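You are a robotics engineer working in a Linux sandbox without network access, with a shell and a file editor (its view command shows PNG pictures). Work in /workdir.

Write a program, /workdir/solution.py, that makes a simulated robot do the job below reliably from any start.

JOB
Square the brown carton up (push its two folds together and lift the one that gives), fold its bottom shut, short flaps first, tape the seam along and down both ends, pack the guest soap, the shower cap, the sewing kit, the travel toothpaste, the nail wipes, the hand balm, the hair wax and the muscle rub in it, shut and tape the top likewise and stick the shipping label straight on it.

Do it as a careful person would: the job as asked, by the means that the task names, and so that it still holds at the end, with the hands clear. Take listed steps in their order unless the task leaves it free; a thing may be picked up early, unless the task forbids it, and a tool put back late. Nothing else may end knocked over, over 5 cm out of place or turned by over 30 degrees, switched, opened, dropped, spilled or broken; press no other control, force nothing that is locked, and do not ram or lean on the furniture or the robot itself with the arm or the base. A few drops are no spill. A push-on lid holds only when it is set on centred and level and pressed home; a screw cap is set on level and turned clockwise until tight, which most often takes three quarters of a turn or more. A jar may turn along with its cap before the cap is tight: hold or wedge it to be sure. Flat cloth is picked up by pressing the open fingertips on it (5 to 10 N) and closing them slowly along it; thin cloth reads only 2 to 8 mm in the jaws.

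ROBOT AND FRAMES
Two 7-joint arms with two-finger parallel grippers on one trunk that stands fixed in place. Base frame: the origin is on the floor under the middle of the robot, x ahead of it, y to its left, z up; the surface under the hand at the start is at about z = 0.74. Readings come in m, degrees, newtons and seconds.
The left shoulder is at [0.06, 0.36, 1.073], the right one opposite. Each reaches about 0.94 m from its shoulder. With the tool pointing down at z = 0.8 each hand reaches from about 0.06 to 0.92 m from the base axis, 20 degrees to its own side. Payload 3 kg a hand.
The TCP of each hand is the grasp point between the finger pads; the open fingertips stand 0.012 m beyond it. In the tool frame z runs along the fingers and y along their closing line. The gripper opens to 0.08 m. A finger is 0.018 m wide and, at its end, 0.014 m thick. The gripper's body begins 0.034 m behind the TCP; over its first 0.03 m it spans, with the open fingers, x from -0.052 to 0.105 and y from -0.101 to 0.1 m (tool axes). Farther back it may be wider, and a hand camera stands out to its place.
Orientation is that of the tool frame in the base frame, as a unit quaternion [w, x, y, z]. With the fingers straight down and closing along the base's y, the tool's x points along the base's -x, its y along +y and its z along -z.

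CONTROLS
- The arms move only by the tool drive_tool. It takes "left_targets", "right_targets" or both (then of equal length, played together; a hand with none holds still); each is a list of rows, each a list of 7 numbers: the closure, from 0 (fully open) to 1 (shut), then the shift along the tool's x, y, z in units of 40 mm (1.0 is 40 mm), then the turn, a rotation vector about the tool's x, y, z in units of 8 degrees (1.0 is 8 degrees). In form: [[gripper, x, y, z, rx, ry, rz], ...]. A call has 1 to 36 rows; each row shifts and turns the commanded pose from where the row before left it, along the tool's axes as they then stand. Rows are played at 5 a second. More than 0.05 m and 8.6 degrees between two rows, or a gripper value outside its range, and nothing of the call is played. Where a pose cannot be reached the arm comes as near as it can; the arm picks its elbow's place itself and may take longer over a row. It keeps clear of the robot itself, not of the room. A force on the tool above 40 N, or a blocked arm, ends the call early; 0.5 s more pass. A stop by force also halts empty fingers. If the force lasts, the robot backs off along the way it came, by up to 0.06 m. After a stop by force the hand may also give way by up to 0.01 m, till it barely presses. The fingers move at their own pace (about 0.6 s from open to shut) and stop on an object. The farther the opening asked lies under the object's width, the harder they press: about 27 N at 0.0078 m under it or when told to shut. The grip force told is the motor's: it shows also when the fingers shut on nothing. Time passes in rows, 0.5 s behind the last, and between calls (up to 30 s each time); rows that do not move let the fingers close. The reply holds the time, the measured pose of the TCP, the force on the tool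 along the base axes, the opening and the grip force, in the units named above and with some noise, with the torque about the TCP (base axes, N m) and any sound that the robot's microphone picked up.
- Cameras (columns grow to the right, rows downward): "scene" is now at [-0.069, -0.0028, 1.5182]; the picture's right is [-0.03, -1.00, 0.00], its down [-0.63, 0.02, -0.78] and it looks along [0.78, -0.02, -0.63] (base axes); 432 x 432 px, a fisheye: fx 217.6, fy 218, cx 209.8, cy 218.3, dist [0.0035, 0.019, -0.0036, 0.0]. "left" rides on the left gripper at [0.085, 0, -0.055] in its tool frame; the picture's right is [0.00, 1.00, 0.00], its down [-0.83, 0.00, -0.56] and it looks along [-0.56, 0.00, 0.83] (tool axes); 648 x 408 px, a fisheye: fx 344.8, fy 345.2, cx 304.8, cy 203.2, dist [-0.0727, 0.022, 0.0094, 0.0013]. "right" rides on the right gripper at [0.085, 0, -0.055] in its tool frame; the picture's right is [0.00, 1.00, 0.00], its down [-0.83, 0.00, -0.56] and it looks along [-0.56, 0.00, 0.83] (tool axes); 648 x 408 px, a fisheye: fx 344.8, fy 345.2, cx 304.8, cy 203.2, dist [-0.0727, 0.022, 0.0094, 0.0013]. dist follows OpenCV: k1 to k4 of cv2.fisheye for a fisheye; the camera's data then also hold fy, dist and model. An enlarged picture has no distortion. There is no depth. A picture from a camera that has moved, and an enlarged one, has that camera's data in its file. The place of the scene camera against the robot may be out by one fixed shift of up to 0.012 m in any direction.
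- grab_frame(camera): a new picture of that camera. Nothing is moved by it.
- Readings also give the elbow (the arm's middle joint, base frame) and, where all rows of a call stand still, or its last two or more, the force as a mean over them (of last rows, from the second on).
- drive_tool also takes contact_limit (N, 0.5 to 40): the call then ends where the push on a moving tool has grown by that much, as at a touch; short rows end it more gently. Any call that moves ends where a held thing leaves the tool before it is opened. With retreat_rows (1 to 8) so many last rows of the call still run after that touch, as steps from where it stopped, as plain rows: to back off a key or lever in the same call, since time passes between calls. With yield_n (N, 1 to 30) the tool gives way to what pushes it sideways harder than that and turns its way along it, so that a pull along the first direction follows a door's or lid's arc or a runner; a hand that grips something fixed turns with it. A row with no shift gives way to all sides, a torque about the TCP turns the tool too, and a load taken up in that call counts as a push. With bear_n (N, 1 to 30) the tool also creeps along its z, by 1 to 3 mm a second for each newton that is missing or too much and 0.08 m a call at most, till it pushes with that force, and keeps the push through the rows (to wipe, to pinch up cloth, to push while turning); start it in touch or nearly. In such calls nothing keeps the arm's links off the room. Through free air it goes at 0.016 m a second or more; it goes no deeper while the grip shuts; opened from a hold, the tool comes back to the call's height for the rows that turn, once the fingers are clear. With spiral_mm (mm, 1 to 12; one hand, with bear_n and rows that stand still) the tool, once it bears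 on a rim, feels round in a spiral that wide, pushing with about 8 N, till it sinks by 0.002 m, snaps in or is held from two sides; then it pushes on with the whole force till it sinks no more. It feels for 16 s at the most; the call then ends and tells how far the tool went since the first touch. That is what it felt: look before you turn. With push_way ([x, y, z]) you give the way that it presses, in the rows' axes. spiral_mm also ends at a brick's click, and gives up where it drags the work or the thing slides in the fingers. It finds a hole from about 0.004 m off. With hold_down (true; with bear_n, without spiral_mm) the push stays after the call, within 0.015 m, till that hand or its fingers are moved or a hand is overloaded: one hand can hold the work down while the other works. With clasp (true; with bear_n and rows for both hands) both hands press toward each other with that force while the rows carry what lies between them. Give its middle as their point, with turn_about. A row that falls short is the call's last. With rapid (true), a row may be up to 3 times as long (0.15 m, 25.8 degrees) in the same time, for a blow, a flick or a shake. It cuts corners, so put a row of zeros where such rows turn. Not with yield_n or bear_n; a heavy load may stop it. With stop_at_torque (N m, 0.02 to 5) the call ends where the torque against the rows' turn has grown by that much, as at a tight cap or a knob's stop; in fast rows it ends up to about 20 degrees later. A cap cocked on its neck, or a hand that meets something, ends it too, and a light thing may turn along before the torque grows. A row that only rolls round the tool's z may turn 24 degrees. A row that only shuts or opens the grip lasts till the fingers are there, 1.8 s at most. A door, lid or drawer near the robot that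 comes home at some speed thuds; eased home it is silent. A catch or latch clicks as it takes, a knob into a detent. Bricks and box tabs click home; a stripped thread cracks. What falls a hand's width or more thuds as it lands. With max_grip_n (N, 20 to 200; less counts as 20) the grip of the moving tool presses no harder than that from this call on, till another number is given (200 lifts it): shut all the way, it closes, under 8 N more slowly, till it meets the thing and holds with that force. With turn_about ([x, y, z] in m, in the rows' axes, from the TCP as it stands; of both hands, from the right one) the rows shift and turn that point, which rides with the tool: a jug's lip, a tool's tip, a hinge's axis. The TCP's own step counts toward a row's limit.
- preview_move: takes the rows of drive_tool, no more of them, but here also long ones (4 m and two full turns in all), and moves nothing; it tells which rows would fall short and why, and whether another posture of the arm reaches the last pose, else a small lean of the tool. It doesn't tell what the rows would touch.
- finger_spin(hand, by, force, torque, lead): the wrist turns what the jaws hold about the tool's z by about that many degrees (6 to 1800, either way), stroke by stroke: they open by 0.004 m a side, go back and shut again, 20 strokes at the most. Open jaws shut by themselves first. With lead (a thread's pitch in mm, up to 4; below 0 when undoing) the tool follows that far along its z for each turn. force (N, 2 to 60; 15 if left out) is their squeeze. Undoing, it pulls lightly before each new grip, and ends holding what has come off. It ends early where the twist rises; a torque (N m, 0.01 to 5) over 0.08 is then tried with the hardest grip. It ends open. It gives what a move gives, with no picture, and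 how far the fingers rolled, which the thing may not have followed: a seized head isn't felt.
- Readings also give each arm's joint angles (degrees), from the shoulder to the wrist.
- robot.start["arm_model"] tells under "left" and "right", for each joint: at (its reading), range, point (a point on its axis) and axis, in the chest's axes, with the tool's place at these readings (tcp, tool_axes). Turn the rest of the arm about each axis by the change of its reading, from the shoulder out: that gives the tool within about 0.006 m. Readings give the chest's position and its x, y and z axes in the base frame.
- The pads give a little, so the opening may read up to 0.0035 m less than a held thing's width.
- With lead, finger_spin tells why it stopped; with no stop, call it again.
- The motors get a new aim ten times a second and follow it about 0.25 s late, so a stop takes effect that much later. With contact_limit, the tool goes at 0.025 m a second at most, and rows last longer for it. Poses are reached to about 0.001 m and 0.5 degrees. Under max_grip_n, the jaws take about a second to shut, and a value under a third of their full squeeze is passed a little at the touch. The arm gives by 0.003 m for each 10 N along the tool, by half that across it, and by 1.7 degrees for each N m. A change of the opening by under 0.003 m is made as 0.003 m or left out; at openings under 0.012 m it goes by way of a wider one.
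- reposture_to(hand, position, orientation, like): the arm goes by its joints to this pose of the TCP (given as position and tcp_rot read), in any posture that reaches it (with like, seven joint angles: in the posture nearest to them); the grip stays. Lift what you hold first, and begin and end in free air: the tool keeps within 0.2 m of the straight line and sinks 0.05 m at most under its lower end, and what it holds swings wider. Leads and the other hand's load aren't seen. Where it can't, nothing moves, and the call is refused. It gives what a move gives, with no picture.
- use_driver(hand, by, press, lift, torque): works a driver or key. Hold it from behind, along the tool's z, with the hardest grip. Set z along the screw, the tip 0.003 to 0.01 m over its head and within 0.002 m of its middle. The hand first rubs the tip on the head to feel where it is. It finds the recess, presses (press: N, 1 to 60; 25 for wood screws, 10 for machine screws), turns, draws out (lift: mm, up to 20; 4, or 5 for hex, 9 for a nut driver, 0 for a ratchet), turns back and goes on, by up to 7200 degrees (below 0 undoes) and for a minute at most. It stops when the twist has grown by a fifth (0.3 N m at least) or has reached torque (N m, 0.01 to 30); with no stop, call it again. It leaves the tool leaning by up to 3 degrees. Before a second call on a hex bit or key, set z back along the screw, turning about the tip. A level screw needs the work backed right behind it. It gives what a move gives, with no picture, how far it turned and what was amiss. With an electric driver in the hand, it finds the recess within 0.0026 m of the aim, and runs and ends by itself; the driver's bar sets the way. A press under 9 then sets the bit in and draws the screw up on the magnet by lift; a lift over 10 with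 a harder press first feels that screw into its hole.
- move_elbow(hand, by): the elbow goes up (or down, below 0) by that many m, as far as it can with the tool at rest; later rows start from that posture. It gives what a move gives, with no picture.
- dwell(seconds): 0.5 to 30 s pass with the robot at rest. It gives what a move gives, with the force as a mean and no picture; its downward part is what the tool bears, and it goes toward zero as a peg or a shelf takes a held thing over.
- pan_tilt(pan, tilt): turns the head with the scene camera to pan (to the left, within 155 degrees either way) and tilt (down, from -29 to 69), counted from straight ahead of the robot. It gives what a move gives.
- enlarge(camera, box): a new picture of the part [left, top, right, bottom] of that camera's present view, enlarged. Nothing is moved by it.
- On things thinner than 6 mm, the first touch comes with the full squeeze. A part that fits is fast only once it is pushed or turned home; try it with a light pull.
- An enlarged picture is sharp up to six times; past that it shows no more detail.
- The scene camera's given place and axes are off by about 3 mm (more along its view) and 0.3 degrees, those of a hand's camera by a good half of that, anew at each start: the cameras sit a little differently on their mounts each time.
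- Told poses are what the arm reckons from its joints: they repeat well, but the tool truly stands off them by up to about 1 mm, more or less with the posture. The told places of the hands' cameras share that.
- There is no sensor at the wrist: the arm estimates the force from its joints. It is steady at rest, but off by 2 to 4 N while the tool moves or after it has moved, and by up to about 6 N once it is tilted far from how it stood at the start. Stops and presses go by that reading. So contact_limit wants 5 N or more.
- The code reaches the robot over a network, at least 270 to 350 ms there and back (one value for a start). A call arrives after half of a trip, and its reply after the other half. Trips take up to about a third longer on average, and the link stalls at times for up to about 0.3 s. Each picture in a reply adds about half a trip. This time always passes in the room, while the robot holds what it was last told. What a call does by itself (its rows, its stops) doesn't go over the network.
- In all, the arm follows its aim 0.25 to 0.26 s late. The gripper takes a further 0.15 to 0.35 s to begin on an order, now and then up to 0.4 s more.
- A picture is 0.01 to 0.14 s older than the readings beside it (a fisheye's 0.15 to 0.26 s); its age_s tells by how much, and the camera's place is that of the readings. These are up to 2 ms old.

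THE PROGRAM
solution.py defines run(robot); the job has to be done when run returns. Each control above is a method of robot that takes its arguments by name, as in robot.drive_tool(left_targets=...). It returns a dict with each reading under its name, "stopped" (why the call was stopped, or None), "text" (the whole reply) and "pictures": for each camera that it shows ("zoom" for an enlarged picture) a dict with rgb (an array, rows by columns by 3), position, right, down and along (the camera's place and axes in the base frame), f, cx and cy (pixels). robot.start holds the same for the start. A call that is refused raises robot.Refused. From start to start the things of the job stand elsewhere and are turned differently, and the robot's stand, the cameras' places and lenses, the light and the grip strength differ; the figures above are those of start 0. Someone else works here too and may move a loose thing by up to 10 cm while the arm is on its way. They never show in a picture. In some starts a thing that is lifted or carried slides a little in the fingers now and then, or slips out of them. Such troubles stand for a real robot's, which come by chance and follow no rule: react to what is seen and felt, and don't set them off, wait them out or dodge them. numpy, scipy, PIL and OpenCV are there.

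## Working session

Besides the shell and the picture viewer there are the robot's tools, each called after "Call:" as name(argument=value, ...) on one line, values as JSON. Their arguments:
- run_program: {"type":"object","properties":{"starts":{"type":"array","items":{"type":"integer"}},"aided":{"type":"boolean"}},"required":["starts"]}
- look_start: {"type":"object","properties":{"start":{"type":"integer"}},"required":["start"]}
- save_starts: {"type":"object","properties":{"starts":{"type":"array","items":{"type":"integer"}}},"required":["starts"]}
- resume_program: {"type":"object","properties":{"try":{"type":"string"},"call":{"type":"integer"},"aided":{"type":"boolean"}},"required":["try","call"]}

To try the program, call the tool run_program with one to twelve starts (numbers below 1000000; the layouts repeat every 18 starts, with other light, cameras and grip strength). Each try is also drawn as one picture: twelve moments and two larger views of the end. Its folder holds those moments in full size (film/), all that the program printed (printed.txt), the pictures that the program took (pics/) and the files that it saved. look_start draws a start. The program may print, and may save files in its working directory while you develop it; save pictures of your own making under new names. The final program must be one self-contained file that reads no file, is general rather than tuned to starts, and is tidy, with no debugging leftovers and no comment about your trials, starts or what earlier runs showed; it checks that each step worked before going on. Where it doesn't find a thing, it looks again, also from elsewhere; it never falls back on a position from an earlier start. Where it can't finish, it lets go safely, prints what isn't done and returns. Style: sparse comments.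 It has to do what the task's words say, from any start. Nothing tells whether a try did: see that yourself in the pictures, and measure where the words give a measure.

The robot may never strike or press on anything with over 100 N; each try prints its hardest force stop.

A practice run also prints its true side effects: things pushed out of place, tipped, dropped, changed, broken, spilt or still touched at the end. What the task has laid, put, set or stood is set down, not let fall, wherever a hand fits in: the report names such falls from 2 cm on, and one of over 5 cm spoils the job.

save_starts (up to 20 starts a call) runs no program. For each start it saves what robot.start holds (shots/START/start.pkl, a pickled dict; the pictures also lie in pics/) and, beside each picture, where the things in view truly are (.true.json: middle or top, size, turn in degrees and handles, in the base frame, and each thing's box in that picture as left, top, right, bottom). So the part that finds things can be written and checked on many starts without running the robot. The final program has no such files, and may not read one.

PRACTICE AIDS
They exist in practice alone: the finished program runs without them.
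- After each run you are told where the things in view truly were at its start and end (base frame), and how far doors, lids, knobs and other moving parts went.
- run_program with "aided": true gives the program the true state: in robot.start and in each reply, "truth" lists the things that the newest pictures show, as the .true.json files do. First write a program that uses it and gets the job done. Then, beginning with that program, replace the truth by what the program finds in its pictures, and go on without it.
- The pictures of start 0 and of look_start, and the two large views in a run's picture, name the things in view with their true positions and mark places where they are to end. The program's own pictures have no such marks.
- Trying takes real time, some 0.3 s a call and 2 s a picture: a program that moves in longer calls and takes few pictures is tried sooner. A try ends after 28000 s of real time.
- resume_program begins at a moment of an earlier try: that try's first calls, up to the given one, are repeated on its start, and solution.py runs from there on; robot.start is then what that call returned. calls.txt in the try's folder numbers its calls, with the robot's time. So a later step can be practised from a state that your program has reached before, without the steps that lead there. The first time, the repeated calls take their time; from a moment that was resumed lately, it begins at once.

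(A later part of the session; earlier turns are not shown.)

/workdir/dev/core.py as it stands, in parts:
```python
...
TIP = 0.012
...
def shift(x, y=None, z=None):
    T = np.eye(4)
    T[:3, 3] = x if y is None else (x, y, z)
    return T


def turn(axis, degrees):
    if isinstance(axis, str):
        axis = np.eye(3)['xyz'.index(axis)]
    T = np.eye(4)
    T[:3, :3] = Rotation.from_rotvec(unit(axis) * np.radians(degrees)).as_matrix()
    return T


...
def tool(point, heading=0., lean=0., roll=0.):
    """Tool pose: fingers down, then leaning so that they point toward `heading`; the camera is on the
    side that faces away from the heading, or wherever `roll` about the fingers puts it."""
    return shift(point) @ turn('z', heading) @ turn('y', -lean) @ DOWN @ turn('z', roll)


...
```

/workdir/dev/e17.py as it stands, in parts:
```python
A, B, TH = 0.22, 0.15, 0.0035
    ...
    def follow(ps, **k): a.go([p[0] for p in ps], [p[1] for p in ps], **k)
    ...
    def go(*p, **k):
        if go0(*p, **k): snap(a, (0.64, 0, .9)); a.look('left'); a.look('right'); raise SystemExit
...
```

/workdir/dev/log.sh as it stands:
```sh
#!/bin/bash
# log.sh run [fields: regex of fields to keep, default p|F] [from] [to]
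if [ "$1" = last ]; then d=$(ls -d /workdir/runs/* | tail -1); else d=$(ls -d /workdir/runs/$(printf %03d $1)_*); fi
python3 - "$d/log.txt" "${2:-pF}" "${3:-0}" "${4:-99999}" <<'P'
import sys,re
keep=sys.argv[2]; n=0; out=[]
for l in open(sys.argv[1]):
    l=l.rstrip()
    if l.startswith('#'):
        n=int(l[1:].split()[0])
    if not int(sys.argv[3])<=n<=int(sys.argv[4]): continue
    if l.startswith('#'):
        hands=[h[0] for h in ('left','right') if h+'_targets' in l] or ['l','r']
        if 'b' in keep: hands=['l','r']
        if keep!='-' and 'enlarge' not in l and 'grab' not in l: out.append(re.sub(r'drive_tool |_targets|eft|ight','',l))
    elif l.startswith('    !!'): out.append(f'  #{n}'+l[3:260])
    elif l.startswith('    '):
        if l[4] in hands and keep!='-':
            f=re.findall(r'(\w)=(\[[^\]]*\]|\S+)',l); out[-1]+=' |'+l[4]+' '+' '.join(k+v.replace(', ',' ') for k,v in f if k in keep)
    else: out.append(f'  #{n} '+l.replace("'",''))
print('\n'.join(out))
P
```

```bash
cd /workdir/dev; cat core.py; cat dbg.py; cat mk.sh; cat l.sh; cat v.sh
```

```text
import numpy as np
import cv2
from scipy.spatial.transform import Rotation

HANDS = ('left', 'right')
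UP = np.array([0., 0., 1.])
DOWN = np.diag([-1., 1., -1., 1.])
TIP = 0.012


def unit(v):
    v = np.asarray(v, float)
    return v / np.linalg.norm(v, axis=-1, keepdims=True)


def shift(x, y=None, z=None):
    T = np.eye(4)
    T[:3, 3] = x if y is None else (x, y, z)
    return T


def turn(axis, degrees):
    if isinstance(axis, str):
        axis = np.eye(3)['xyz'.index(axis)]
    T = np.eye(4)
    T[:3, :3] = Rotation.from_rotvec(unit(axis) * np.radians(degrees)).as_matrix()
    return T


def apply(T, points):
    return np.asarray(points, float) @ T[:3, :3].T + T[:3, 3]


def inverse(T):
    out = np.eye(4)
    out[:3, :3] = T[:3, :3].T
    out[:3, 3] = -T[:3, :3].T @ T[:3, 3]
    return out


def rotvec(T):
    return Rotation.from_matrix(T[:3, :3]).as_rotvec()


def apart(A, B):
    D = inverse(A) @ B
    return np.linalg.norm(D[:3, 3]), np.degrees(np.linalg.norm(rotvec(D)))


def blend(A, B, s):
    T = np.eye(4)
    T[:3, :3] = A[:3, :3] @ Rotation.from_rotvec(rotvec(inverse(A) @ B) * s).as_matrix()
    T[:3, 3] = A[:3, 3] + (B[:3, 3] - A[:3, 3]) * s
    return T


def tool(point, heading=0., lean=0., roll=0.):
    """Tool pose: fingers down, then leaning so that they point toward `heading`; the camera is on the
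    side that faces away from the heading, or wherever `roll` about the fingers puts it."""
    return shift(point) @ turn('z', heading) @ turn('y', -lean) @ DOWN @ turn('z', roll)


def project(pic, points):
    d = np.asarray(points, float) - pic['position']
    x, y, z = d @ pic['right'], d @ pic['down'], d @ pic['along']
    if pic.get('model') == 'fisheye':
        r = np.hypot(x, y) + 1e-12
        t, k = np.arctan2(r, z), pic['dist']
        s = t * (1 + k[0] * t ** 2 + k[1] * t ** 4 + k[2] * t ** 6 + k[3] * t ** 8) / r
    else:
        s = 1 / np.maximum(z, 1e-6)
    return np.stack([pic['cx'] + pic['f'] * x * s, pic['cy'] + pic.get('fy', pic['f']) * y * s], -1)


def rays(pic, uv):
    uv = np.asarray(uv, float)
    x, y = (uv[..., 0] - pic['cx']) / pic['f'], (uv[..., 1] - pic['cy']) / pic.get('fy', pic['f'])
    z = np.ones_like(x)
    if pic.get('model') == 'fisheye':
        r, k = np.hypot(x, y) + 1e-12, pic['dist']
        t = r.copy()
        for _ in range(6):
            t = t - (t * (1 + k[0] * t ** 2 + k[1] * t ** 4 + k[2] * t ** 6 + k[3] * t ** 8) - r) / (
                1 + 3 * k[0] * t ** 2 + 5 * k[1] * t ** 4 + 7 * k[2] * t ** 6 + 9 * k[3] * t ** 8)
        x, y, z = x / r * np.sin(t), y / r * np.sin(t), np.cos(t)
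    return unit(x[..., None] * pic['right'] + y[..., None] * pic['down'] + z[..., None] * pic['along'])


def on_plane(pic, uv, z):
    d = rays(pic, uv)
    return pic['position'] + d * ((z - pic['position'][2]) / d[..., 2])[..., None]


class Arms:
    def __init__(self, robot):
        self.robot = robot
        self.now = robot.start
        self.aim = {h: self.pose(h) for h in HANDS}
        self.opening = {h: self.now[h + '_width'] for h in HANDS}

    def pose(self, hand):
        w, x, y, z = self.now[hand + '_tcp_rot']
        T = shift(self.now[hand + '_position'])
        T[:3, :3] = Rotation.from_quat([x, y, z, w]).as_matrix()
        return T

    def force(self, hand):
        return np.array(self.now[hand + '_force'])

    def width(self, hand):
        return self.now[hand + '_width']

    def go(self, left=None, right=None, speed=0.2, spin=40., rest=0, open_left=None, open_right=None, **options):
        """Drives the hands through their poses (one, or a list), in step with each other."""
        paths = {h: (p if isinstance(p, list) else [p]) for h, p in zip(HANDS, (left, right)) if p is not None}
        for h, w in zip(HANDS, (open_left, open_right)):
            if w is not None:
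                self.opening[h] = w
                paths.setdefault(h, [self.aim[h]])
        legs = max(len(p) for p in paths.values())
        paths = {h: [self.aim[h]] + p + [p[-1]] * (legs - len(p)) for h, p in paths.items()}
        cost = [max(max(d / speed, a / spin) * 5 for d, a in (apart(p[i], p[i + 1]) for p in paths.values())) + 1e-9
                for i in range(legs)]
        marks = np.concatenate([[0], np.cumsum([c if c < 2 else np.ceil(c) for c in cost])])
        steps = np.interp(np.linspace(0, marks[-1], int(np.ceil(marks[-1])) + 1)[1:], marks, np.arange(legs + 1))
        steps = list(steps) + [legs] * rest
        for first in range(0, len(steps), 36):
            rows = {}
            for h, p in paths.items():
                rows[h + '_targets'] = []
                for s in steps[first:first + 36]:
                    i = min(int(s), legs - 1)
                    T = blend(p[i], p[i + 1], s - i)
                    D = inverse(self.aim[h]) @ T
                    row = [np.clip(1 - self.opening[h] / 0.08, 0, 1), *(D[:3, 3] / 0.04), *(np.degrees(rotvec(D)) / 8)]
                    rows[h + '_targets'].append([round(float(v), 5) for v in row])
                    self.aim[h] = T
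            self.now = self.robot.drive_tool(**rows, **options)
            why = self.now['stopped'] or ('reach' if 'out of reach' in self.now['text'] else None)
            if why:
                for h in paths:
                    self.aim[h] = self.pose(h)
                return why

    def look(self, camera):
        return self.robot.grab_frame(camera=camera)['pictures'][camera]

    def zoom(self, camera, pic, point, half):
        height, width = pic['rgb'].shape[:2]
        u, v = project(pic, point)
        u, v = int(np.clip(u, half, width - half)), int(np.clip(v, half, height - half))
        return self.robot.enlarge(camera=camera, box=[u - half, v - half, u + half, v + half])['pictures']['zoom']
import pickle, time, os, sys, glob, shutil
np.set_printoptions(precision=4, suppress=True, linewidth=200)
REPLAY = None
class Spy:
    """development wrapper: logs every call, keeps the truth, replays an earlier try's replies"""
    def __init__(s, robot):
        s._r = robot; s.start = robot.start; s.Refused = robot.Refused; s.n = 0; s.truth = {}; s.fresh = {}; s.log = open('log.txt', 'w'); s.t0 = time.time(); s.t = 0
        s.old, s.upto = (glob.glob(f'/workdir/runs/{REPLAY[0]:03d}_*')[0], REPLAY[1]) if REPLAY else (None, 0)
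        os.makedirs('p', exist_ok=True); s.rec = open('rec.pkl', 'wb'); s.past = []
        if s.old:
            with open(s.old + '/rec.pkl', 'rb') as f:
                s.past = [pickle.load(f) for _ in range(s.upto + 1)]
            s.start = s._full(s.past[0][2])
        s._keep('start', {}, s.start, s.past[0][2] if s.old else None); s._take(s.start)
    def _full(s, o):
        o = dict(o)
        if o.get('pictures'):
            o['pictures'] = {c: dict(p, rgb=cv2.imread(glob.glob(p['rgb'])[0])[..., ::-1].copy()) for c, p in o['pictures'].items()}
        return o
    def _keep(s, name, kw, o, thin=None):
        if thin is None:
            thin = dict(o)
            if o.get('pictures'):
                thin['pictures'] = {}
                for c, p in o['pictures'].items():
                    cv2.imwrite(f'p/{s.n:03d}_{c}.png', p['rgb'][..., ::-1], [cv2.IMWRITE_PNG_COMPRESSION, 1])
                    thin['pictures'][c] = dict(p, rgb=s._home() + f'/p/{s.n:03d}_{c}.png')
        pickle.dump((name, kw, thin), s.rec); s.rec.flush()
    def _home(s):
        return os.getcwd()
    def _take(s, o):
        t = o.get('truth')
        if t:
            s.fresh = {x['name']: x for x in (t['things'] if isinstance(t, dict) else t)}
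            s.truth.update(s.fresh)
    def __getattr__(s, name):
        f = getattr(s._r, name)
        def call(**kw):
            s.n += 1
            if s.n <= s.upto:
                name0, kw0, thin = s.past[s.n]; o = s._full(thin)
                if name0 != name: raise RuntimeError(f'replay mismatch at {s.n}: {name0} vs {name}')
                if repr(kw0) != repr(kw): s.say('REPLAY DIFFERS at', s.n)
                s._keep(name0, kw0, o, thin)
            else:
                o = f(**kw); s._keep(name, kw, o)
            if o.get('pictures'): s._take(o)
            s.t = o.get('t', s.t)
            line = f"#{s.n} t={s.t} {name} " + ' '.join(f"{k}={len(v) if 'targets' in k else v}" for k, v in kw.items())
            if 'left_position' in o:
                for h in HANDS:
                    w_, x_, y_, z_ = o[h+'_tcp_rot']; Z = Rotation.from_quat([x_, y_, z_, w_]).as_matrix()[:, 2]
                    line += f"\n    {h[0]} p={o[h+'_position']} z={np.round(Z,2).tolist()} F={o[h+'_force']} M={o[h+'_ft_torque']} w={o[h+'_width']} g={o[h+'_gripper_force']} q={o[h+'_joint angles']}"
                known = ('stops so far', 't:', 'left_', 'right_', 'chest', 'head', 'left joints', 'right joints')
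                extra = [l for l in o['text'].split('\n') if not l.startswith(known)]
                if extra or o['stopped']: line += f"\n    !! " + ' | '.join(extra)
            s.log.write(line + '\n'); s.log.flush()
            return o
        return call
    def say(s, *a):
        s.log.write('>> ' + ' '.join(str(x) for x in a) + '\n'); s.log.flush()
    def parts(s):
        short = lambda k: k.replace('brown carton ', '').replace(' flap', '').replace('bottom', 'B').replace('top', 'T')
        s.say({short(k): v['now'] for k, v in s.fresh.items() if 'now' in v}, {k[-6:]: (v.get('centre'), v.get('yaw'), v.get('tilt')) for k, v in s.fresh.items() if k in ('brown carton',)})
def snap(a, P=(0.68, -0.03, 0.82), half=60):
    z = a.zoom('scene', a.robot.start['pictures']['scene'], P, half); a.robot.parts(); return z

#!/bin/bash
# mk.sh file.py [run call]
cd /workdir/dev; cat core.py dbg.py $1 > ../solution.py
if [ -n "$2" ]; then sed -i "s/^REPLAY = None/REPLAY = ($2, $3)/" ../solution.py; fi
python3 -m py_compile ../solution.py
#!/bin/bash
/workdir/dev/log.sh last ${2:-Fb} $1 | sed -E 's/(left|right|back) wall: [0-9.]+,? ?//g; s/(left|right|back|front) B: [0-9.]+,? ?//g; s/carton: //'
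#!/bin/bash
# v.sh from cols size cam : pictures of the last run from a call on
d=$(ls -d /workdir/runs/* | tail -1)
python3 /workdir/dev/show.py last $2 $3 $(grep -hE "(enlarge|grab_frame).*camera=(${4:-.})" $d/log.txt | sed 's/#//' | awk -v f=$1 -v t=${5:-99999} '$1>=f && $1<=t{print $1}')
```

```bash
cd /workdir/dev; cat e17.py
```

```text
A, B, TH = 0.22, 0.15, 0.0035
ROLLER = shift(0.1415, -0.0505, 0.029)
GRIP = tool([-0.042, -0.0175, 0.032], 0, 0)
def gun_at(point, travel, phi):
    t = np.array([np.cos(np.radians(travel)), np.sin(np.radians(travel)), 0]); c, s = np.cos(np.radians(phi)), np.sin(np.radians(phi))
    T = shift(point); T[:3, 0] = -c * UP - s * t; T[:3, 1] = -c * t + s * UP; T[:3, 2] = np.cross(T[:3, 0], T[:3, 1])
    return T @ inverse(ROLLER) @ GRIP
def run(robot):
    try: job(robot)
    except SystemExit: pass
def job(robot):
    r = Spy(robot); a = Arms(r)
    def drag(x, z): return tool([x, 0.035 + 0.09, z], 90), tool([x, 0.035 - 0.2, z], -90)
    a.go(*drag(.705, .775), open_left=.06, open_right=.06)
    a.go(*drag(.705, .7615), speed=.03, rest=1)
    a.go(*drag(.645, .7615), speed=.08, rest=1)
    a.go(*drag(.645, .78))
    C = shift(0.645, 0.036, 0.74)
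    yl = 0.11; yr = -0.26
    L = lambda y, z, lean=10: C @ tool([0, y, z], 90, -lean) @ shift(-0.009, 0, -TIP)
    R = lambda y, z, lean=8: C @ tool([0, y, z], -90, lean) @ shift(-0.009, 0, -TIP)
    a.go(L(yl + .006, .03), R(yr - .006, .03), open_left=0.06, open_right=0.06)
    a.go(L(yl + .006, .0035), R(yr - .006, .002), speed=.03, rest=1)
    a.go(L(yl - .016, .0035), R(yr + .016, .002), speed=.03, rest=2)
    def arc(t, sq=0.002):
        u = np.radians(t); s = -0.002 * np.clip(t - 35, 0, 40); lean = max(10, t - 31)
        return L(yl + s - sq + .002 + TH * np.sin(u) * (t > 30), np.interp(t, (15, 35), (.0005, .003)) + .018 * np.sin(np.radians(lean)), lean), R(s - 0.11 - 0.15 * np.cos(u) + sq, 0.15 * np.sin(u) - .004, 8 * np.clip((40 - t) / 30, 0, 1))
    def follow(ps, **k): a.go([p[0] for p in ps], [p[1] for p in ps], **k)
    follow([arc(t, q) for t, q in ((6, .016), (10, .014), (15, .010), (20, .007), (30, .004), (35, .003))], speed=.03, rest=2); snap(a, (0.62, 0, .80))
    def arc2(t, wall=None, s=.010, gap=0.):
        wall = np.interp(t, (35, 50, 60, 90, 120, 150), (35, 48, 52, 65, 82, 100)) if wall is None else wall
        way = lambda d: np.array([-np.cos(np.radians(d)), np.sin(np.radians(d))])
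        foot = np.array([-0.11 + np.interp(t, (35, 90, 150), (0, -.02, .0)), TH])
        out = way(wall + 90) * (TH + gap)
        l = foot - A * way(wall - t) + s * way(wall) + out
        lean = 0.4 * max(0, t - 70)
        rr = foot + B * way(wall) - out - .007 * way(max(wall, 90 - lean))
        return L(l[0], l[1], max(10, wall - 28)), R(rr[0], rr[1], -lean)
    for lo, hi, n in ((35, 35, 1), (40, 60, 5), (65, 90, 6), (95, 120, 6), (125, 137, 3)):
        follow([arc2(t) for t in np.linspace(lo, hi, n)], speed=.06, rest=2)
    follow([arc2(t) for t in np.linspace(130, 120, 2)] + [arc2(t, w) for t, w in ((110, 90), (100, 90), (90, 82))], speed=.06); snap(a, (0.62, 0, .80))
    a.go(shift(0, .03, .02) @ a.aim['left'], shift(0, -.03, .02) @ a.aim['right']); snap(a, (0.62, 0, .80))
    c = r.truth['brown carton']; th = r.truth['brown carton left wall']['now']
    # centre of the lying tube
    F = shift(c['centre'][0], c['centre'][1], .74) @ turn('z', c['yaw'] + 90) @ shift(0, -.075 * np.cos(np.radians(th)), TH + .075)
    def clasp(F, gap, roll0=-30, lean=80, up=.012):
        G = F @ shift(0, 0, up) @ turn('y', roll0)
        return [G @ tool([0, s * (A / 2 + TH + gap), 0], 90 * s, -lean) @ shift(-0.009, 0, -TIP) for s in (1, -1)]
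    hi = clasp(shift(0, 0, .03) @ F, .04)
    a.go(*hi, open_left=.04, open_right=.04)
    a.go(*clasp(F, .012), speed=.1); snap(a, (0.62, 0, .82))
    a.go(*clasp(F, -.004), speed=.03, rest=2); snap(a, (0.62, 0, .82))
    Z = lambda z, t: shift(F[0, 3] + .02 * t / 90, F[1, 3], .74 + z) @ turn('z', (c['yaw'] + 90) * (1 - t / 90)) @ turn('y', t)
    a.go(*clasp(F, -.007), speed=.03, rest=2)
    for z, t in ((.12, 0), (.16, 15), (.16, 24), (.16, 28), (.16, 40), (.16, 60), (.14, 90)):
        a.go(*clasp(Z(z, t), -.007), speed=.08, spin=20, rest=1); snap(a, (0.62, 0, .85))
    a.go(*clasp(Z(.127, 90), -.007), speed=.02, rest=2); snap(a, (0.62, 0, .85))
    a.go(*clasp(Z(.127, 90), .04), speed=.1, rest=2); snap(a, (0.62, 0, .85))
    c = r.truth['brown carton inside']['centre'] if 'centre' in r.truth['brown carton inside'] else r.truth['brown carton inside']['top']
    U = shift(c[0], c[1], .866)
    def short(t, gap=0., rr=.035):
        u = np.radians(t); o = TH / 2 + gap
        y = A / 2 + TH / 2 - rr * np.sin(u) + o * np.cos(u) + .053 - .013 * np.clip((t - 80) / 20, 0, 1) * 0
        return [U @ tool([0, s * y, .047 + rr * np.cos(u) + o * np.sin(u) + TIP]) for s in (1, -1)]
    a.go(*[shift(0, 0, .06) @ p for p in short(0, .03)], open_left=.08, open_right=.08)
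    a.go(*short(0, .015)); snap(a, (0.66, 0, .9))
    for top in (45, 90, 120):
        follow([short(t) for t in np.linspace(0, top, 7)], speed=.05, rest=2); snap(a, (0.66, 0, .9))
        follow([short(t) for t in np.linspace(top, 0, 7)] + [short(0, .015)], speed=.08); snap(a, (0.66, 0, .9))
    follow([short(t) for t in np.linspace(50, 150, 9)], speed=.05, rest=2); snap(a, (0.66, 0, .9))
    follow([short(t) for t in np.linspace(150, 60, 7)] + [[shift(0, s * .03, .09) @ p for s, p in zip((1, -1), short(60))]], speed=.08); snap(a, (0.66, 0, .9))
    pinch = lambda U, up: U @ tool([-B / 2 - TH / 2, 0, .126 - .015 + up], 90)
    a.go(pinch(U, .05), tool([.55, -.3, 1.05]), open_left=.04)
    a.go(pinch(U, 0), speed=.08); a.go(open_left=0, rest=4)
    V = lambda t: shift(-.022 * t / 90, 0, .002) @ U @ turn('z', -t)
    a.go([pinch(V(t), 0) for t in np.linspace(0, 90, 7)], spin=30); U = shift(0, 0, -.002) @ V(90)
    a.go(pinch(U, 0), speed=.02); a.go(open_left=.04, rest=3); a.go(pinch(U, .05)); snap(a, (0.66, 0, .9))
    W = U @ turn('z', 90)
    def long(t, gap=0., rr=.05, lean=30):
        u = np.radians(t); o = TH / 2 + gap; lean = np.interp(t, (0, 90), (45, 30))
        y = B / 2 + TH / 2 - rr * np.sin(u) + o * np.cos(u); z = .051 + rr * np.cos(u) + o * np.sin(u)
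        # pivot on the middle of the fingertip, lifted off by its half width
        lift = .009 * abs(np.cos(u + np.radians(lean)))
        return [W @ tool([0, s * (y + lift * np.cos(u)), z + lift * np.sin(u)], -90 * s, lean) @ shift(0, 0, -TIP) for s in (1, -1)]
    a.go(*[shift(0, 0, .06) @ p for p in long(0, .04)], open_left=.06, open_right=.06)
    a.go(*long(0, .012))
    follow([long(t) for t in np.linspace(0, 90, 10)], speed=.05, rest=1)
    follow([long(t) for t in np.linspace(80, 30, 5)] + [[shift(0, s * .03, .05) @ p for s, p in zip((1, -1), long(30))]], speed=.08); snap(a, (0.66, 0, .9))
    W = shift(U[0, 3], U[1, 3], .866); TOP = .0528; END = .1135; RR = .012
    r.say(W[:3, 3], r.truth.get('tape gun'))
    G = shift(0.720, -0.339, 0.74) @ turn('z', 3); H = G @ GRIP
    hold = lambda z: W @ tool([-.08, 0, TOP + z], 0, 20) @ shift(0.009, 0, -TIP)
    go0 = a.go
    def go(*p, **k):
        if go0(*p, **k): snap(a, (0.64, 0, .9)); a.look('left'); a.look('right'); raise SystemExit
    a.go = go
    side = lambda z: W @ tool([0, .05, TOP + z], -90, 40) @ shift(0.009, 0, -TIP)
    a.go(hold(.08), shift(0, 0, .12) @ H, open_left=.07, open_right=.05)
    a.go(hold(.035), H, speed=.08, rest=1)
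    a.go(hold(.015), speed=.05, open_left=.058)
    a.go(hold(-.003), speed=.03, rest=2, open_left=.05); snap(a, (0.64, 0, .9))
    a.go(open_right=0, rest=3)
    a.go(right=shift(0, 0, .25) @ H, speed=.12)
    Q = lambda x, z, phi: W @ gun_at([x, 0, z], 180, phi)
    def see(): snap(a, (0.66, 0, .94), 50); a.look('left')
    a.go(right=shift(0, -.15, 0) @ Q(END + .04, TOP + .05, 0))
    a.go(right=[Q(END + .04, TOP + .05, 0), Q(END + .04, TOP - .065, 0)], speed=.1)
    a.go(right=Q(END + RR + .004, TOP - .065, 0), speed=.05)
    a.go(right=Q(END + RR - .007, TOP - .065, 0), speed=.02, rest=3)
    a.go(right=Q(END + RR - .007, TOP, 0), speed=.03, rest=3)
    a.go(right=[Q(END + RR - .007, TOP + RR, 0), Q(END - .002, TOP + RR + .001, 0)], speed=.03, rest=3); see()
    a.go(right=[Q(END - .008, TOP + RR + .001, 0), Q(END - .015, TOP + RR - .004, 0)], speed=.03, rest=3)
    a.go(right=Q(END - .04, TOP + RR - .004, 0), speed=.03, rest=3); see()
    a.go([hold(.02), side(.02)]); a.go(side(-.003), speed=.03, rest=2); see()
    a.go(right=Q(0, TOP + RR - .004, 5), speed=.04, rest=3); see()
    a.go(right=Q(-END + .015, TOP + RR - .004, 10), speed=.04, rest=3); see()
    a.go(right=[Q(-END + .015 - .015 * k, TOP + RR - .004, 10 + 50 * k) for k in np.linspace(0, 1, 6)], speed=.08, spin=20, rest=3); see()
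    a.go(right=[Q(-END - (RR - .002) * np.sin(u), TOP + (RR - .004) * np.cos(u), 60) for u in np.radians([0, 30, 60, 90])], speed=.03, rest=3)
    a.go(right=[Q(-END - RR + .005, TOP - .015, 60), Q(-END - RR + .005, TOP - .07, 60)], speed=.03, rest=3); see()
    for d, h, phi in ((.005, -.07, 60), (.005, -.04, 55), (0, -.04, 45), (-.002, -.04, 40)):
        a.go(right=Q(-END - RR - d, TOP + h, phi), speed=.04, spin=15, rest=2)
    a.go(right=shift(-.04, 0, .02) @ a.aim['right'])
    a.go(right=[shift(0, -.14, .05) @ a.aim['right'], shift(-.03, 0, .2) @ H, shift(0, 0, .03) @ H], left=side(.04))
    a.go(right=shift(0, 0, .001) @ H, speed=.03, rest=2); a.go(open_right=.06, rest=2); a.go(right=shift(0, 0, .15) @ H); snap(a, (0.64, 0, .85))
    def centre():
        c = r.truth['brown carton']['centre']; return np.array([c[0], c[1] - .0768, c[2]])
    def clasp2(G, gap, lean=80):
        return [G @ tool([0, s * (B / 2 + TH + gap), 0], 90 * s, -lean) @ shift(-0.009, 0, -TIP) for s in (1, -1)]
    def quarter(C, grip, end):
        a.go(*clasp2(shift(0, 0, .05) @ C @ grip, .05), open_left=.04, open_right=.04)
        a.go(*clasp2(C @ grip, .012), speed=.1)
        a.go(*clasp2(C @ grip, -.007), speed=.03, rest=2); snap(a, (0.64, 0, .85))
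        at = lambda t, z: shift(C[0, 3], C[1, 3], z) @ turn('y', t) @ grip
        follow([clasp2(at(t, z), -.007) for t, z in ((0, C[2, 3] + .02), (15, .92), (45, .925), (75, .92), (90, end + .015))], speed=.08, spin=25, rest=1); snap(a, (0.64, 0, .85))
        a.go(*clasp2(at(90, end), -.007), speed=.02, rest=2)
        a.go(*clasp2(at(90, end), .03), speed=.08); snap(a, (0.64, 0, .85))
    c = centre()
    quarter(shift(c), shift(0, 0, .015) @ turn('y', -55), .74 + END + .0005)
    quarter(shift(c[0], c[1], .74 + END), shift(-.04, 0, 0) @ turn('y', -90), .74 + TOP + .001)
    a.go(tool([.55, .3, 1.05]), tool([.55, -.3, 1.05])); snap(a, (0.64, 0, .85))
    U = shift(.65, .0065, .7928) @ turn('z', -1)
    def ends(t, side, gap=0., rr=.035):
        u = np.radians(t); o = side * (TH / 2 + gap)
        x = A / 2 + TH / 2 - rr * np.sin(u) + o * np.cos(u) + (.053 if side > 0 else np.interp(t, (-110, -80), (.040, .040)))
        return [U @ turn('z', -90) @ tool([0, s * x, .047 + rr * np.cos(u) + o * np.sin(u) + TIP], 0) for s in (1, -1)]
    def sides(t, side, gap=0., rr=.045, lean=0):
        u = np.radians(t); o = side * (TH / 2 + gap + .009 * abs(np.cos(u + np.radians(lean))))
        y = B / 2 + TH / 2 - rr * np.sin(u) + o * np.cos(u); z = .051 + rr * np.cos(u) + o * np.sin(u)
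        return [U @ tool([0, s * y, z], -90 * s, lean) @ shift(0, 0, -TIP) for s in (1, -1)]
    up = lambda ps, h: [shift(0, 0, h) @ p for p in ps]
    sn = lambda: snap(a, (0.64, 0, .85))
    def yaw(U, hand, s, by, h0):
        P = lambda t, up: U @ turn('z', t) @ tool([0, s * (B / 2 + TH / 2), .111 + up], h0)
        k = lambda p, **o: a.go(**{hand: p}, **o); w = 'open_' + hand
        k(P(0, .05), **{w: .04}); k(P(0, 0), speed=.08); a.go(**{w: 0}, rest=3)
        k([P(t, .001) for t in np.linspace(0, by, 7)], spin=30); k(P(by, 0), speed=.02); a.go(**{w: .04}, rest=2); k(P(by, .06))
        return U @ turn('z', by)
    def long_in(t, lean, gap=0., rr=.05):
        # t<0: finger's side on the flap's edge
        u = np.radians(t); l = np.radians(lean)
        if t >= -lean: return sides(t, 1, gap, rr, lean)
    def push(t, s, gap=0.):
        lean = 30; u = np.radians(t); l = np.radians(lean)
        if t > -lean: return sides(t, 1, gap, .05, lean)[0 if s > 0 else 1]
        y = B / 2 + TH / 2 - .075 * np.sin(u) + TH / 2 + gap; z = .051 + .075 * np.cos(u)
        return U @ tool([0, s * y, z], -90 * s, lean) @ shift(0.009, 0, .025 - TIP)
    def short2(t, gap=0., rr=.04):
        u = np.radians(t); o = TH / 2 + gap
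        x = A / 2 + TH / 2 - rr * np.sin(u) + o * np.cos(u); z = .047 + rr * np.cos(u) + o * np.sin(u)
        return [U @ tool([-x - .053, 0, z], 90, -20) @ shift(0, 0, -TIP), U @ tool([x + .013, 0, z], -90, -20) @ shift(0, 0, -TIP)]
    a.go(*up(sides(0, -1, .016, .045, 15), .06), open_left=.06, open_right=.06); a.go(*sides(0, -1, .016, .045, 15), speed=.1); sn()
    for top in (-90, -125, -145):
        follow([sides(t, -1, .01 * (t > -10), .045, 15) for t in np.linspace(0 if top == -90 else -40, top, 9)], speed=.06, rest=2); sn()
        follow([sides(t, -1, 0, .045, 15) for t in np.linspace(top, -30, 7)], speed=.1); sn()
    a.go(*up(sides(-30, -1, .0, .045, 15), .08))
    def short3(t, gap=0., rr=.05):
        u = np.radians(t); out = []
        for s, w, off in ((-1, .013, .0465), (1, .026, 0)):
            o = TH / 2 + gap + w / 2 * abs(np.cos(u)) + .003 * np.sin(u)
            x = A / 2 + TH / 2 - rr * np.sin(u) + o * np.cos(u); z = .047 + rr * np.cos(u) + o * np.sin(u)
            out.append(U @ tool([s * (x + off), 0, z], -90 * s, -20) @ shift(0, 0, -TIP))
        return out
    def edge(t, s, gap, lean=20):
        u = np.radians(t); rr = .075 + gap
        return U @ tool([0, s * (B / 2 + TH / 2 - rr * np.sin(u)), .051 + rr * np.cos(u) + TH / 2 * np.sin(u)], -90 * s, lean) @ shift(0, 0, -TIP)
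    a.go(*[shift(0, s * .05, .07) @ p for s, p in zip((1, -1), short3(0, .012))], open_left=.08, open_right=0)
    a.go(*up(short3(0, .012), .06)); a.go(*short3(0, .012), speed=.1)
    follow([short3(t) for t in np.linspace(0, 127, 9)], speed=.06, rest=2); sn()
    follow([short3(t) for t in np.linspace(127, 40, 7)], speed=.1); a.go(*up(short3(40), .07)); sn()
    a.go(*[shift(0, s * .02, .08) @ push(-78, s, .02) for s in (1, -1)], open_left=.06, open_right=.06)
    a.go(*[push(-78, s, .015) for s in (1, -1)], speed=.1)
    follow([[push(t, s) for s in (1, -1)] for t in np.linspace(-78, 3, 10)], speed=.06, rest=2); sn()
    follow([[push(t, s) for s in (1, -1)] for t in np.linspace(0, -60, 5)], speed=.1, rest=1); sn()
```

```bash
cd /workdir/dev; cat handview.py; cat show.py; cat log.sh; cat rec.py; cat kin.py; ./l.sh 160 pFb
```

```text
import sys; sys.path.insert(0,'/workdir/dev')
from base import *
d=sys.argv[1]; ims=[]
for k in (4,5,6,7):
    o=pickle.load(open(f'{d}/h{k}.pkl','rb')); pic=o['pictures']['zoom']; p=np.array(o['left_position']); R=qmat(o['left_tcp_rot'])
    ax=0 if abs(R[:,0]@pic['along'])<0.5 else 1
    u=np.arange(-0.14,0.14,0.0005); v=np.arange(-0.22,0.03,0.0005)
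    U,V=np.meshgrid(u,v); P=p+U[...,None]*R[:,ax]+V[...,None]*R[:,2]
    uv=project(pic,P).astype(np.float32)
    im=cv2.remap(pic['rgb'][...,::-1],uv[...,0],uv[...,1],cv2.INTER_LINEAR).copy()
    for a in range(-14,15,2):
        x=int((a/100+.14)/.0005); ov=im.copy(); cv2.line(ov,(x,0),(x,600),(0,255,0),1); im=cv2.addWeighted(ov,.35,im,.65,0); cv2.putText(im,str(a),(x,495),0,.35,(0,0,255))
    for a in range(-22,3,2):
        y=int((a/100+.22)/.0005); ov=im.copy(); cv2.line(ov,(0,y),(600,y),(0,255,0),1); im=cv2.addWeighted(ov,.35,im,.65,0); cv2.putText(im,str(a),(0,y),0,.35,(0,0,255))
    cv2.putText(im,'xy'[ax]+' w=%.3f d=%.3f'%(o['left_width'],np.linalg.norm(p-pic['position'])),(40,15),0,.5,(0,0,255)); ims.append(im)
cv2.imwrite('/tmp/a.png',np.vstack([np.hstack(ims[:2]),np.hstack(ims[2:])]))
import sys, cv2, numpy as np, glob, os, pickle
# show.py run cols size numbers|ranges|patterns   -> /tmp/a.png
sys.path.insert(0, os.path.dirname(__file__))
from rec import pictures
run=sys.argv[1]; cols=int(sys.argv[2]); size=int(sys.argv[3])
P=pictures(run, False); fs=[]
for pat in sys.argv[4:] or ['']:
    if pat.isdigit(): fs+=[p for p in P if p['n']==int(pat)]
    elif '-' in pat and pat.replace('-','').isdigit():
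        lo,hi=map(int,pat.split('-')); fs+=[p for p in P if lo<=p['n']<=hi]
    else: fs+=[p for p in P if pat in p['cam']]
if os.path.exists('/tmp/a.png'): os.remove('/tmp/a.png')
ims=[]
for p in fs:
    im=cv2.imread(p['rgb'])
    if p['down'][2]>0.05: im=cv2.rotate(im,cv2.ROTATE_180)
    s=size/im.shape[1]
    im=cv2.resize(im,None,fx=s,fy=s,interpolation=cv2.INTER_AREA if s<1 else cv2.INTER_CUBIC)
    cv2.putText(im,f"{p['n']} {p['cam']}",(3,14),0,0.45,(0,255,255),1); ims.append(im)
rows=[]
for i in range(0,len(ims),cols):
    h=max(m.shape[0] for m in ims[i:i+cols]); R=np.zeros((h,size*cols,3),np.uint8)
    for k,m in enumerate(ims[i:i+cols]): R[:m.shape[0],k*size:k*size+m.shape[1]]=m[:,:size]
    rows.append(R)
cv2.imwrite('/tmp/a.png',np.vstack(rows)); print(len(ims))
#!/bin/bash
# log.sh run [fields: regex of fields to keep, default p|F] [from] [to]
if [ "$1" = last ]; then d=$(ls -d /workdir/runs/* | tail -1); else d=$(ls -d /workdir/runs/$(printf %03d $1)_*); fi
python3 - "$d/log.txt" "${2:-pF}" "${3:-0}" "${4:-99999}" <<'P'
import sys,re
keep=sys.argv[2]; n=0; out=[]
for l in open(sys.argv[1]):
    l=l.rstrip()
    if l.startswith('#'):
        n=int(l[1:].split()[0])
    if not int(sys.argv[3])<=n<=int(sys.argv[4]): continue
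    if l.startswith('#'):
        hands=[h[0] for h in ('left','right') if h+'_targets' in l] or ['l','r']
        if 'b' in keep: hands=['l','r']
        if keep!='-' and 'enlarge' not in l and 'grab' not in l: out.append(re.sub(r'drive_tool |_targets|eft|ight','',l))
    elif l.startswith('    !!'): out.append(f'  #{n}'+l[3:260])
    elif l.startswith('    '):
        if l[4] in hands and keep!='-':
            f=re.findall(r'(\w)=(\[[^\]]*\]|\S+)',l); out[-1]+=' |'+l[4]+' '+' '.join(k+v.replace(', ',' ') for k,v in f if k in keep)
    else: out.append(f'  #{n} '+l.replace("'",''))
print('\n'.join(out))
P
import glob, pickle, cv2
def folder(run):
    return sorted(glob.glob('/workdir/runs/*'))[-1] if run=='last' else glob.glob(f'/workdir/runs/{int(run):03d}_*')[0]
def calls(run):
    out=[]
    with open(folder(run)+'/rec.pkl','rb') as f:
        while True:
            try: out.append(pickle.load(f))
            except EOFError: return out
def pictures(run, load=True, only=None):
    out=[]
    for n,(name,kw,o) in enumerate(calls(run)):
        if only is not None and n not in only: continue
        for c,p in (o.get('pictures') or {}).items():
            t=o.get('truth') or []
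            t={x['name']:x for x in (t['things'] if isinstance(t,dict) else t)}
            out.append(dict(p,n=n,cam=kw.get('camera',c)+('z' if c=='zoom' else ''),truth=t,rgb=cv2.imread(p['rgb'])[...,::-1].copy() if load else p['rgb']))
    return out
def picture(run,n,cam=''):
    return [p for p in pictures(run,True,[n]) if cam in p['cam']][0]
import sys; sys.path.insert(0,'/workdir/dev')
from core import *
import pickle
M=pickle.load(open('/workdir/shots/0/start.pkl','rb'))['arm_model']
CH=shift(0,0,1.073)
class Kin:
    def __init__(s,h):
        m=M[h]; s.q0=np.array(m['at']); s.rng=np.array(m['range']); s.pt=np.array(m['point'])+[0,0,1.073]; s.ax=unit(np.array(m['axis']))
        s.T0=shift(np.array(m['tcp'])+[0,0,1.073]); s.T0[:3,:3]=Rotation.from_matrix(np.array(m['tool_axes']).T).as_matrix()
    def fk(s,q):
        T=np.eye(4); P=[];Ax=[]
        for i in range(7):
            P.append(apply(T,s.pt[i])); Ax.append(T[:3,:3]@s.ax[i])
            T=T@shift(s.pt[i])@turn(s.ax[i],q[i]-s.q0[i])@shift(-s.pt[i])
        return T@s.T0,np.array(P),np.array(Ax)
    def ik(s,T,q,it=60,null=0.0):
        q=np.array(q,float); mid=s.rng.mean(1); half=(s.rng[:,1]-s.rng[:,0])/2
        for _ in range(it):
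            F,P,Ax=s.fk(q); e=np.r_[T[:3,3]-F[:3,3],0.3*rotvec(T@inverse(F))]
            J=np.vstack([np.cross(Ax,F[:3,3]-P).T,0.3*Ax.T]); Jp=J.T@np.linalg.inv(J@J.T+1e-4*np.eye(6))
            dq=np.degrees(Jp@e)-null*(np.eye(7)-Jp@J)@(((q-mid)/half)**5*20)
            q=np.clip(q+dq*min(1,10/(np.abs(dq).max()+1e-9)),s.rng[:,0],s.rng[:,1])
            if np.linalg.norm(e)<1e-4 and not null: break
        return q,apart(s.fk(q)[0],T)
    def path(s,Ts,q=None,null=0.0):
        q=s.q0 if q is None else q; out=[]
        for T in Ts:
            F=s.fk(q)[0]; d,a=apart(F,T); n=int(max(d/.04,a/8))+1
            for i in range(n): q,e=s.ik(blend(F,T,(i+1)/n),q,it=15,null=null)
            out.append((q,e))
        return out
K={h:Kin(h) for h in HANDS}
#160 t=310.0 l=13 r=13 |l p[0.5406 0.0102 0.8287] F[2.2 2.7 3.3] |r p[0.7184 0.0016 0.833] F[1.4 -1.3 6.0]
  #161 >> {right T: 119.8, left T: 126.3, } {([0.655, 0.083, 0.792], -1.0, 90)}
#162 t=312.6 l=5 r=5 |l p[0.5196 0.0105 0.894] F[-0.8 0.8 -0.9] |r p[0.7428 0.0014 0.8971] F[0.2 -1.5 1.0]
#163 t=313.9 l=2 r=2 |l p[0.5198 0.0112 0.964] F[-0.7 3.5 -0.2] |r p[0.7427 0.0018 0.9666] F[0.1 0.4 -0.2]
  #164 >> {right T: 64.5, left T: 68.1, back T: -77.6, front T: -78.6} {([0.654, 0.083, 0.792], -1.0, 90)}
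#165 t=320.1 l=23 r=23 |l p[0.6549 0.1979 0.9226] F[0.9 1.7 -0.7] |r p[0.6483 -0.1851 0.9216] F[0.2 0.0 0.9]
#166 t=322.0 l=5 r=5 |l p[0.6552 0.1722 0.8419] F[-1.6 0.6 0.6] |r p[0.6488 -0.1593 0.8416] F[-1.7 -0.7 0.0]
#167 t=325.4 l=12 r=12 |l p[0.6555 0.098 0.9041] F[-0.3 13.7 -0.8] |r p[0.6519 -0.0866 0.903] F[-3.5 -12.9 -0.8]
  #168 >> {front T: -20.2, back T: -19.4, left T: 67.7, right T: 64.2} {([0.656, 0.083, 0.848], -1.0, 90)}
#169 t=327.9 l=5 r=5 |l p[0.6544 0.1485 0.8647] F[1.7 2.8 -0.8] |r p[0.6491 -0.1369 0.8631] F[0.2 -0.2 2.3]
  #170 >> {front T: -45.2, back T: -39.8, left T: 67.5, right T: 63.9} {([0.654, 0.087, 0.792], -1.0, 90)}
```

```bash
cd /workdir/dev; head -n -4 e17.py > e18base.py; tail -3 e18base.py; cp e18base.py e18.py; cat >> e18.py <<'E'
    U = shift(.654, .0062, .7928) @ turn('z', -1)
    def shove(t, s, gap=0., lean=45, x=0.):
        u, l = np.radians(t), np.radians(lean)
        d, n = np.array([-np.sin(u), np.cos(u)]), np.array([np.cos(u), np.sin(u)])
        f, g = np.array([-np.sin(l), -np.cos(l)]), np.array([-np.cos(l), np.sin(l)])
        h = np.array([B / 2 + TH / 2, .051]) + n * (TH / 2)
        p = h + .075 * d + .015 * f - (.009 + gap) * g if t < -lean else h + np.interp(t, (-lean, 20), (.06, .048)) * d + n * (.009 * abs(n @ g) + gap)
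        return U @ tool([x, s * p[0], p[1]], -90 * s, lean) @ shift(0, 0, -TIP)
    body = lambda z: U @ tool([0, .042, .0488 + z], -90, -5) @ shift(0, 0, .034)
    a.go(body(.12), shift(0, -.03, .08) @ shove(-78, -1, .02), open_left=0, open_right=.05)
    a.go(body(.05), shove(-78, -1, .02), speed=.1); sn()
    for z in (.01, .002, -.001, -.003):
        a.go(body(z), speed=.04, rest=2)
    sn()
    for lo, hi in ((-78, -45), (-45, 0), (0, 30), (30, 55)):
        a.go(right=[shove(t, -1) for t in np.linspace(lo, hi, 5)], speed=.06, rest=2); sn()
    a.go(body(.1), speed=.08); sn()
    a.go(shift(0, .03, .1) @ shove(-78, 1, .02), [shove(t, -1) for t in (55, 70, 80, 88)], speed=.1, rest=1, open_left=.05); sn()
    a.go(shove(-78, 1, .02), shove(90, -1, -.001), speed=.1, rest=2); sn()
    for lo, hi in ((-78, -45), (-45, 30), (30, 90)):
        a.go([shove(t, 1) for t in np.linspace(lo, hi, 7)], speed=.06, rest=2); sn()
    follow([[shove(t, s) for s in (1, -1)] for t in np.linspace(80, 0, 6)], speed=.1, rest=1); sn()
E
./mk.sh e18.py 35 164
```

```text
    a.go(*up(short3(0, .012), .06)); a.go(*short3(0, .012), speed=.1)
    follow([short3(t) for t in np.linspace(0, 127, 9)], speed=.06, rest=2); sn()
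    follow([short3(t) for t in np.linspace(127, 40, 7)], speed=.1); a.go(*up(short3(40), .07)); sn()
```

Call:
resume_program(try="035_start35", call=164, aided=true)

```text
start 35: the program ran to its end; ended at 320 s after 4 calls; force stops 1, the hardest at 45 N; side effects: none; picture: runs/036_start35/film.png
truly, at the start (base frame, m): brown carton middle [0.705, 0.035, 0.742], turned -90.0 degrees; guest soap middle [0.786, 0.293, 0.753], turned 46.0 degrees; brown carton inside top [0.66, 0.035, 0.818], turned -90.0 degrees; shower cap middle [0.806, 0.185, 0.752], turned -95.0 degrees; sewing kit middle [0.642, 0.292, 0.751], turned -176.0 degrees; travel toothpaste middle [0.894, 0.299, 0.753], turned -99.0 degrees; nail wipes middle [0.886, 0.202, 0.755], turned 52.0 degrees; hand balm middle [0.763, 0.405, 0.758], turned -5.0 degrees; hair wax middle [0.552, 0.387, 0.758], turned 160.0 degrees; muscle rub middle [0.693, 0.42, 0.758], turned 9.0 degrees; shipping label middle [0.795, -0.455, 0.815], turned -90.0 degrees; brown carton back wall middle [0.705, -0.115, 0.751], turned to 178.0 degrees (shut 90.0, open 0.0); brown carton back bottom flap middle [0.616, -0.115, 0.751], turned to 0.0 degrees (shut 90.0, open 0.0); brown carton back top flap middle [0.794, -0.115, 0.751], turned to 0.0 degrees (shut 90.0, open 0.0); red tape gun middle [0.719, -0.321, 0.769], turned 2.0 degrees; brown carton front bottom flap middle [0.616, 0.035, 0.742], turned to 0.0 degrees (shut 90.0, open 0.0)
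truly, at the end (base frame, m): brown carton middle [0.654, 0.083, 0.792], turned -1.0 degrees; guest soap middle [0.786, 0.293, 0.753], turned 46.0 degrees; brown carton inside top [0.652, 0.007, 0.748], turned -1.0 degrees; shower cap middle [0.806, 0.185, 0.752], turned -95.0 degrees; sewing kit middle [0.642, 0.292, 0.751], turned -176.0 degrees; travel toothpaste middle [0.894, 0.299, 0.753], turned -99.0 degrees; nail wipes middle [0.886, 0.202, 0.755], turned 52.0 degrees; hand balm middle [0.763, 0.405, 0.758], turned -5.0 degrees; hair wax middle [0.552, 0.387, 0.758], turned 160.0 degrees; muscle rub middle [0.693, 0.42, 0.758], turned 9.0 degrees; shipping label middle [0.795, -0.455, 0.815], turned -90.0 degrees; brown carton left top flap middle [0.579, 0.009, 0.853], turned to 68.1 degrees (shut 90.0, open 0.0); brown carton right top flap middle [0.733, 0.004, 0.856], turned to 64.5 degrees (shut 90.0, open 0.0); brown carton back top flap middle [0.657, -0.108, 0.851], turned to -77.6 degrees (shut 90.0, open 0.0); brown carton left wall middle [0.544, 0.008, 0.792], turned to 87.5 degrees (shut 90.0, open 0.0); brown carton back wall middle [0.657, -0.07, 0.792], turned to 92.5 degrees (shut 90.0, open 0.0)
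truly, parts that move: brown carton back wall turns from 90 (shut) to 0 (open) degrees: 178 at the start, 92.5 to 178 on the way, 92.5 at the end; brown carton back bottom flap turns from 90 (shut) to 0 (open) degrees: 0 at the start, 0 to 0 on the way, 0 at the end; brown carton back top flap turns from 90 (shut) to 0 (open) degrees: 0 at the start, -78 to 0 on the way, -77.6 at the end; brown carton front bottom flap turns from 90 (shut) to 0 (open) degrees: 0 at the start, 0 to 0 on the way, 0 at the end; brown carton front top flap turns from 90 (shut) to 0 (open) degrees: -78.9 at the start, -78.9 to -78.6 on the way, -78.6 at the end; brown carton right top flap turns from 90 (shut) to 0 (open) degrees: 0 at the start, 0 to 119.8 on the way, 64.5 at the end; brown carton left top flap turns from 90 (shut) to 0 (open) degrees: 0.4 at the start, 0.4 to 126.3 on the way, 68.1 at the end; brown carton right wall turns from 90 (shut) to 0 (open) degrees: 87.5 at the start, 87.5 to 87.5 on the way, 87.5 at the end
```

```bash
cd /workdir/dev; ./l.sh 165 pF; ./v.sh 165 5 300
```

```text
#165 t=317.9 l=23 r=23 |l p[0.5531 0.0114 0.9443] F[-1.3 1.2 0.0] |r p[0.7182 -0.0672 0.9544] F[1.0 -0.1 0.7]
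  #165 !! stopped in row 10 (right hand): the force on the tool passed its limit at 45 N (the readings are from after the stop) (hand on the other arm); the commanded pose is now the measured one
  #166 >> {left T: 68.1, right T: 64.5, back T: -77.6, front T: -78.6} {([0.654, 0.083, 0.792], -1.0, 90)}
3
```

View /tmp/a.png

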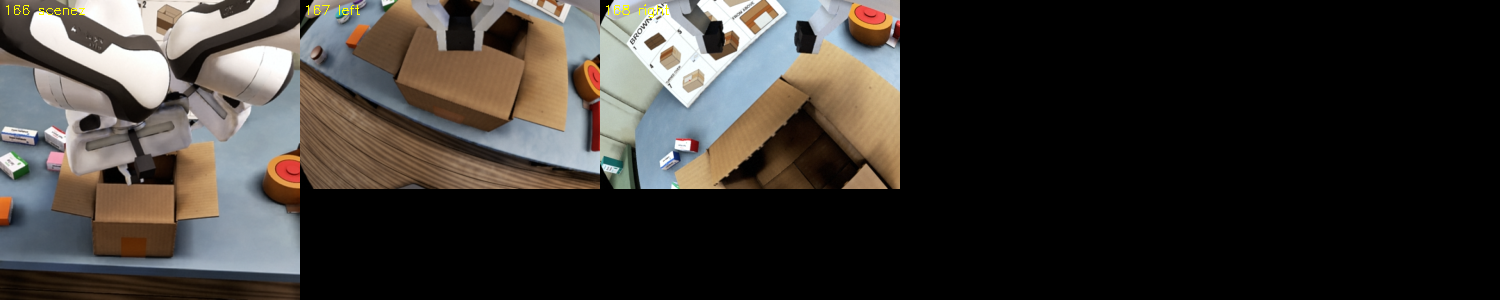

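```bash
cd /workdir/dev; python3 - <<'E'
s=open('e18.py').read()
s=s.replace("    a.go(body(.12), shift(0, -.03, .08) @ shove(-78, -1, .02), open_left=0, open_right=.05)\n","    a.go(shift(0, .12, 0) @ a.aim['left'], shift(0, -.12, 0) @ a.aim['right'])\n    a.go(shift(0, .08, 0) @ body(.14), shift(0, -.03, .08) @ shove(-78, -1, .02), open_left=0, open_right=.05)\n    a.go(body(.12))\n")
open('e18.py','w').write(s)
E
./mk.sh e18.py 35 164
```

```text
(no output)
```

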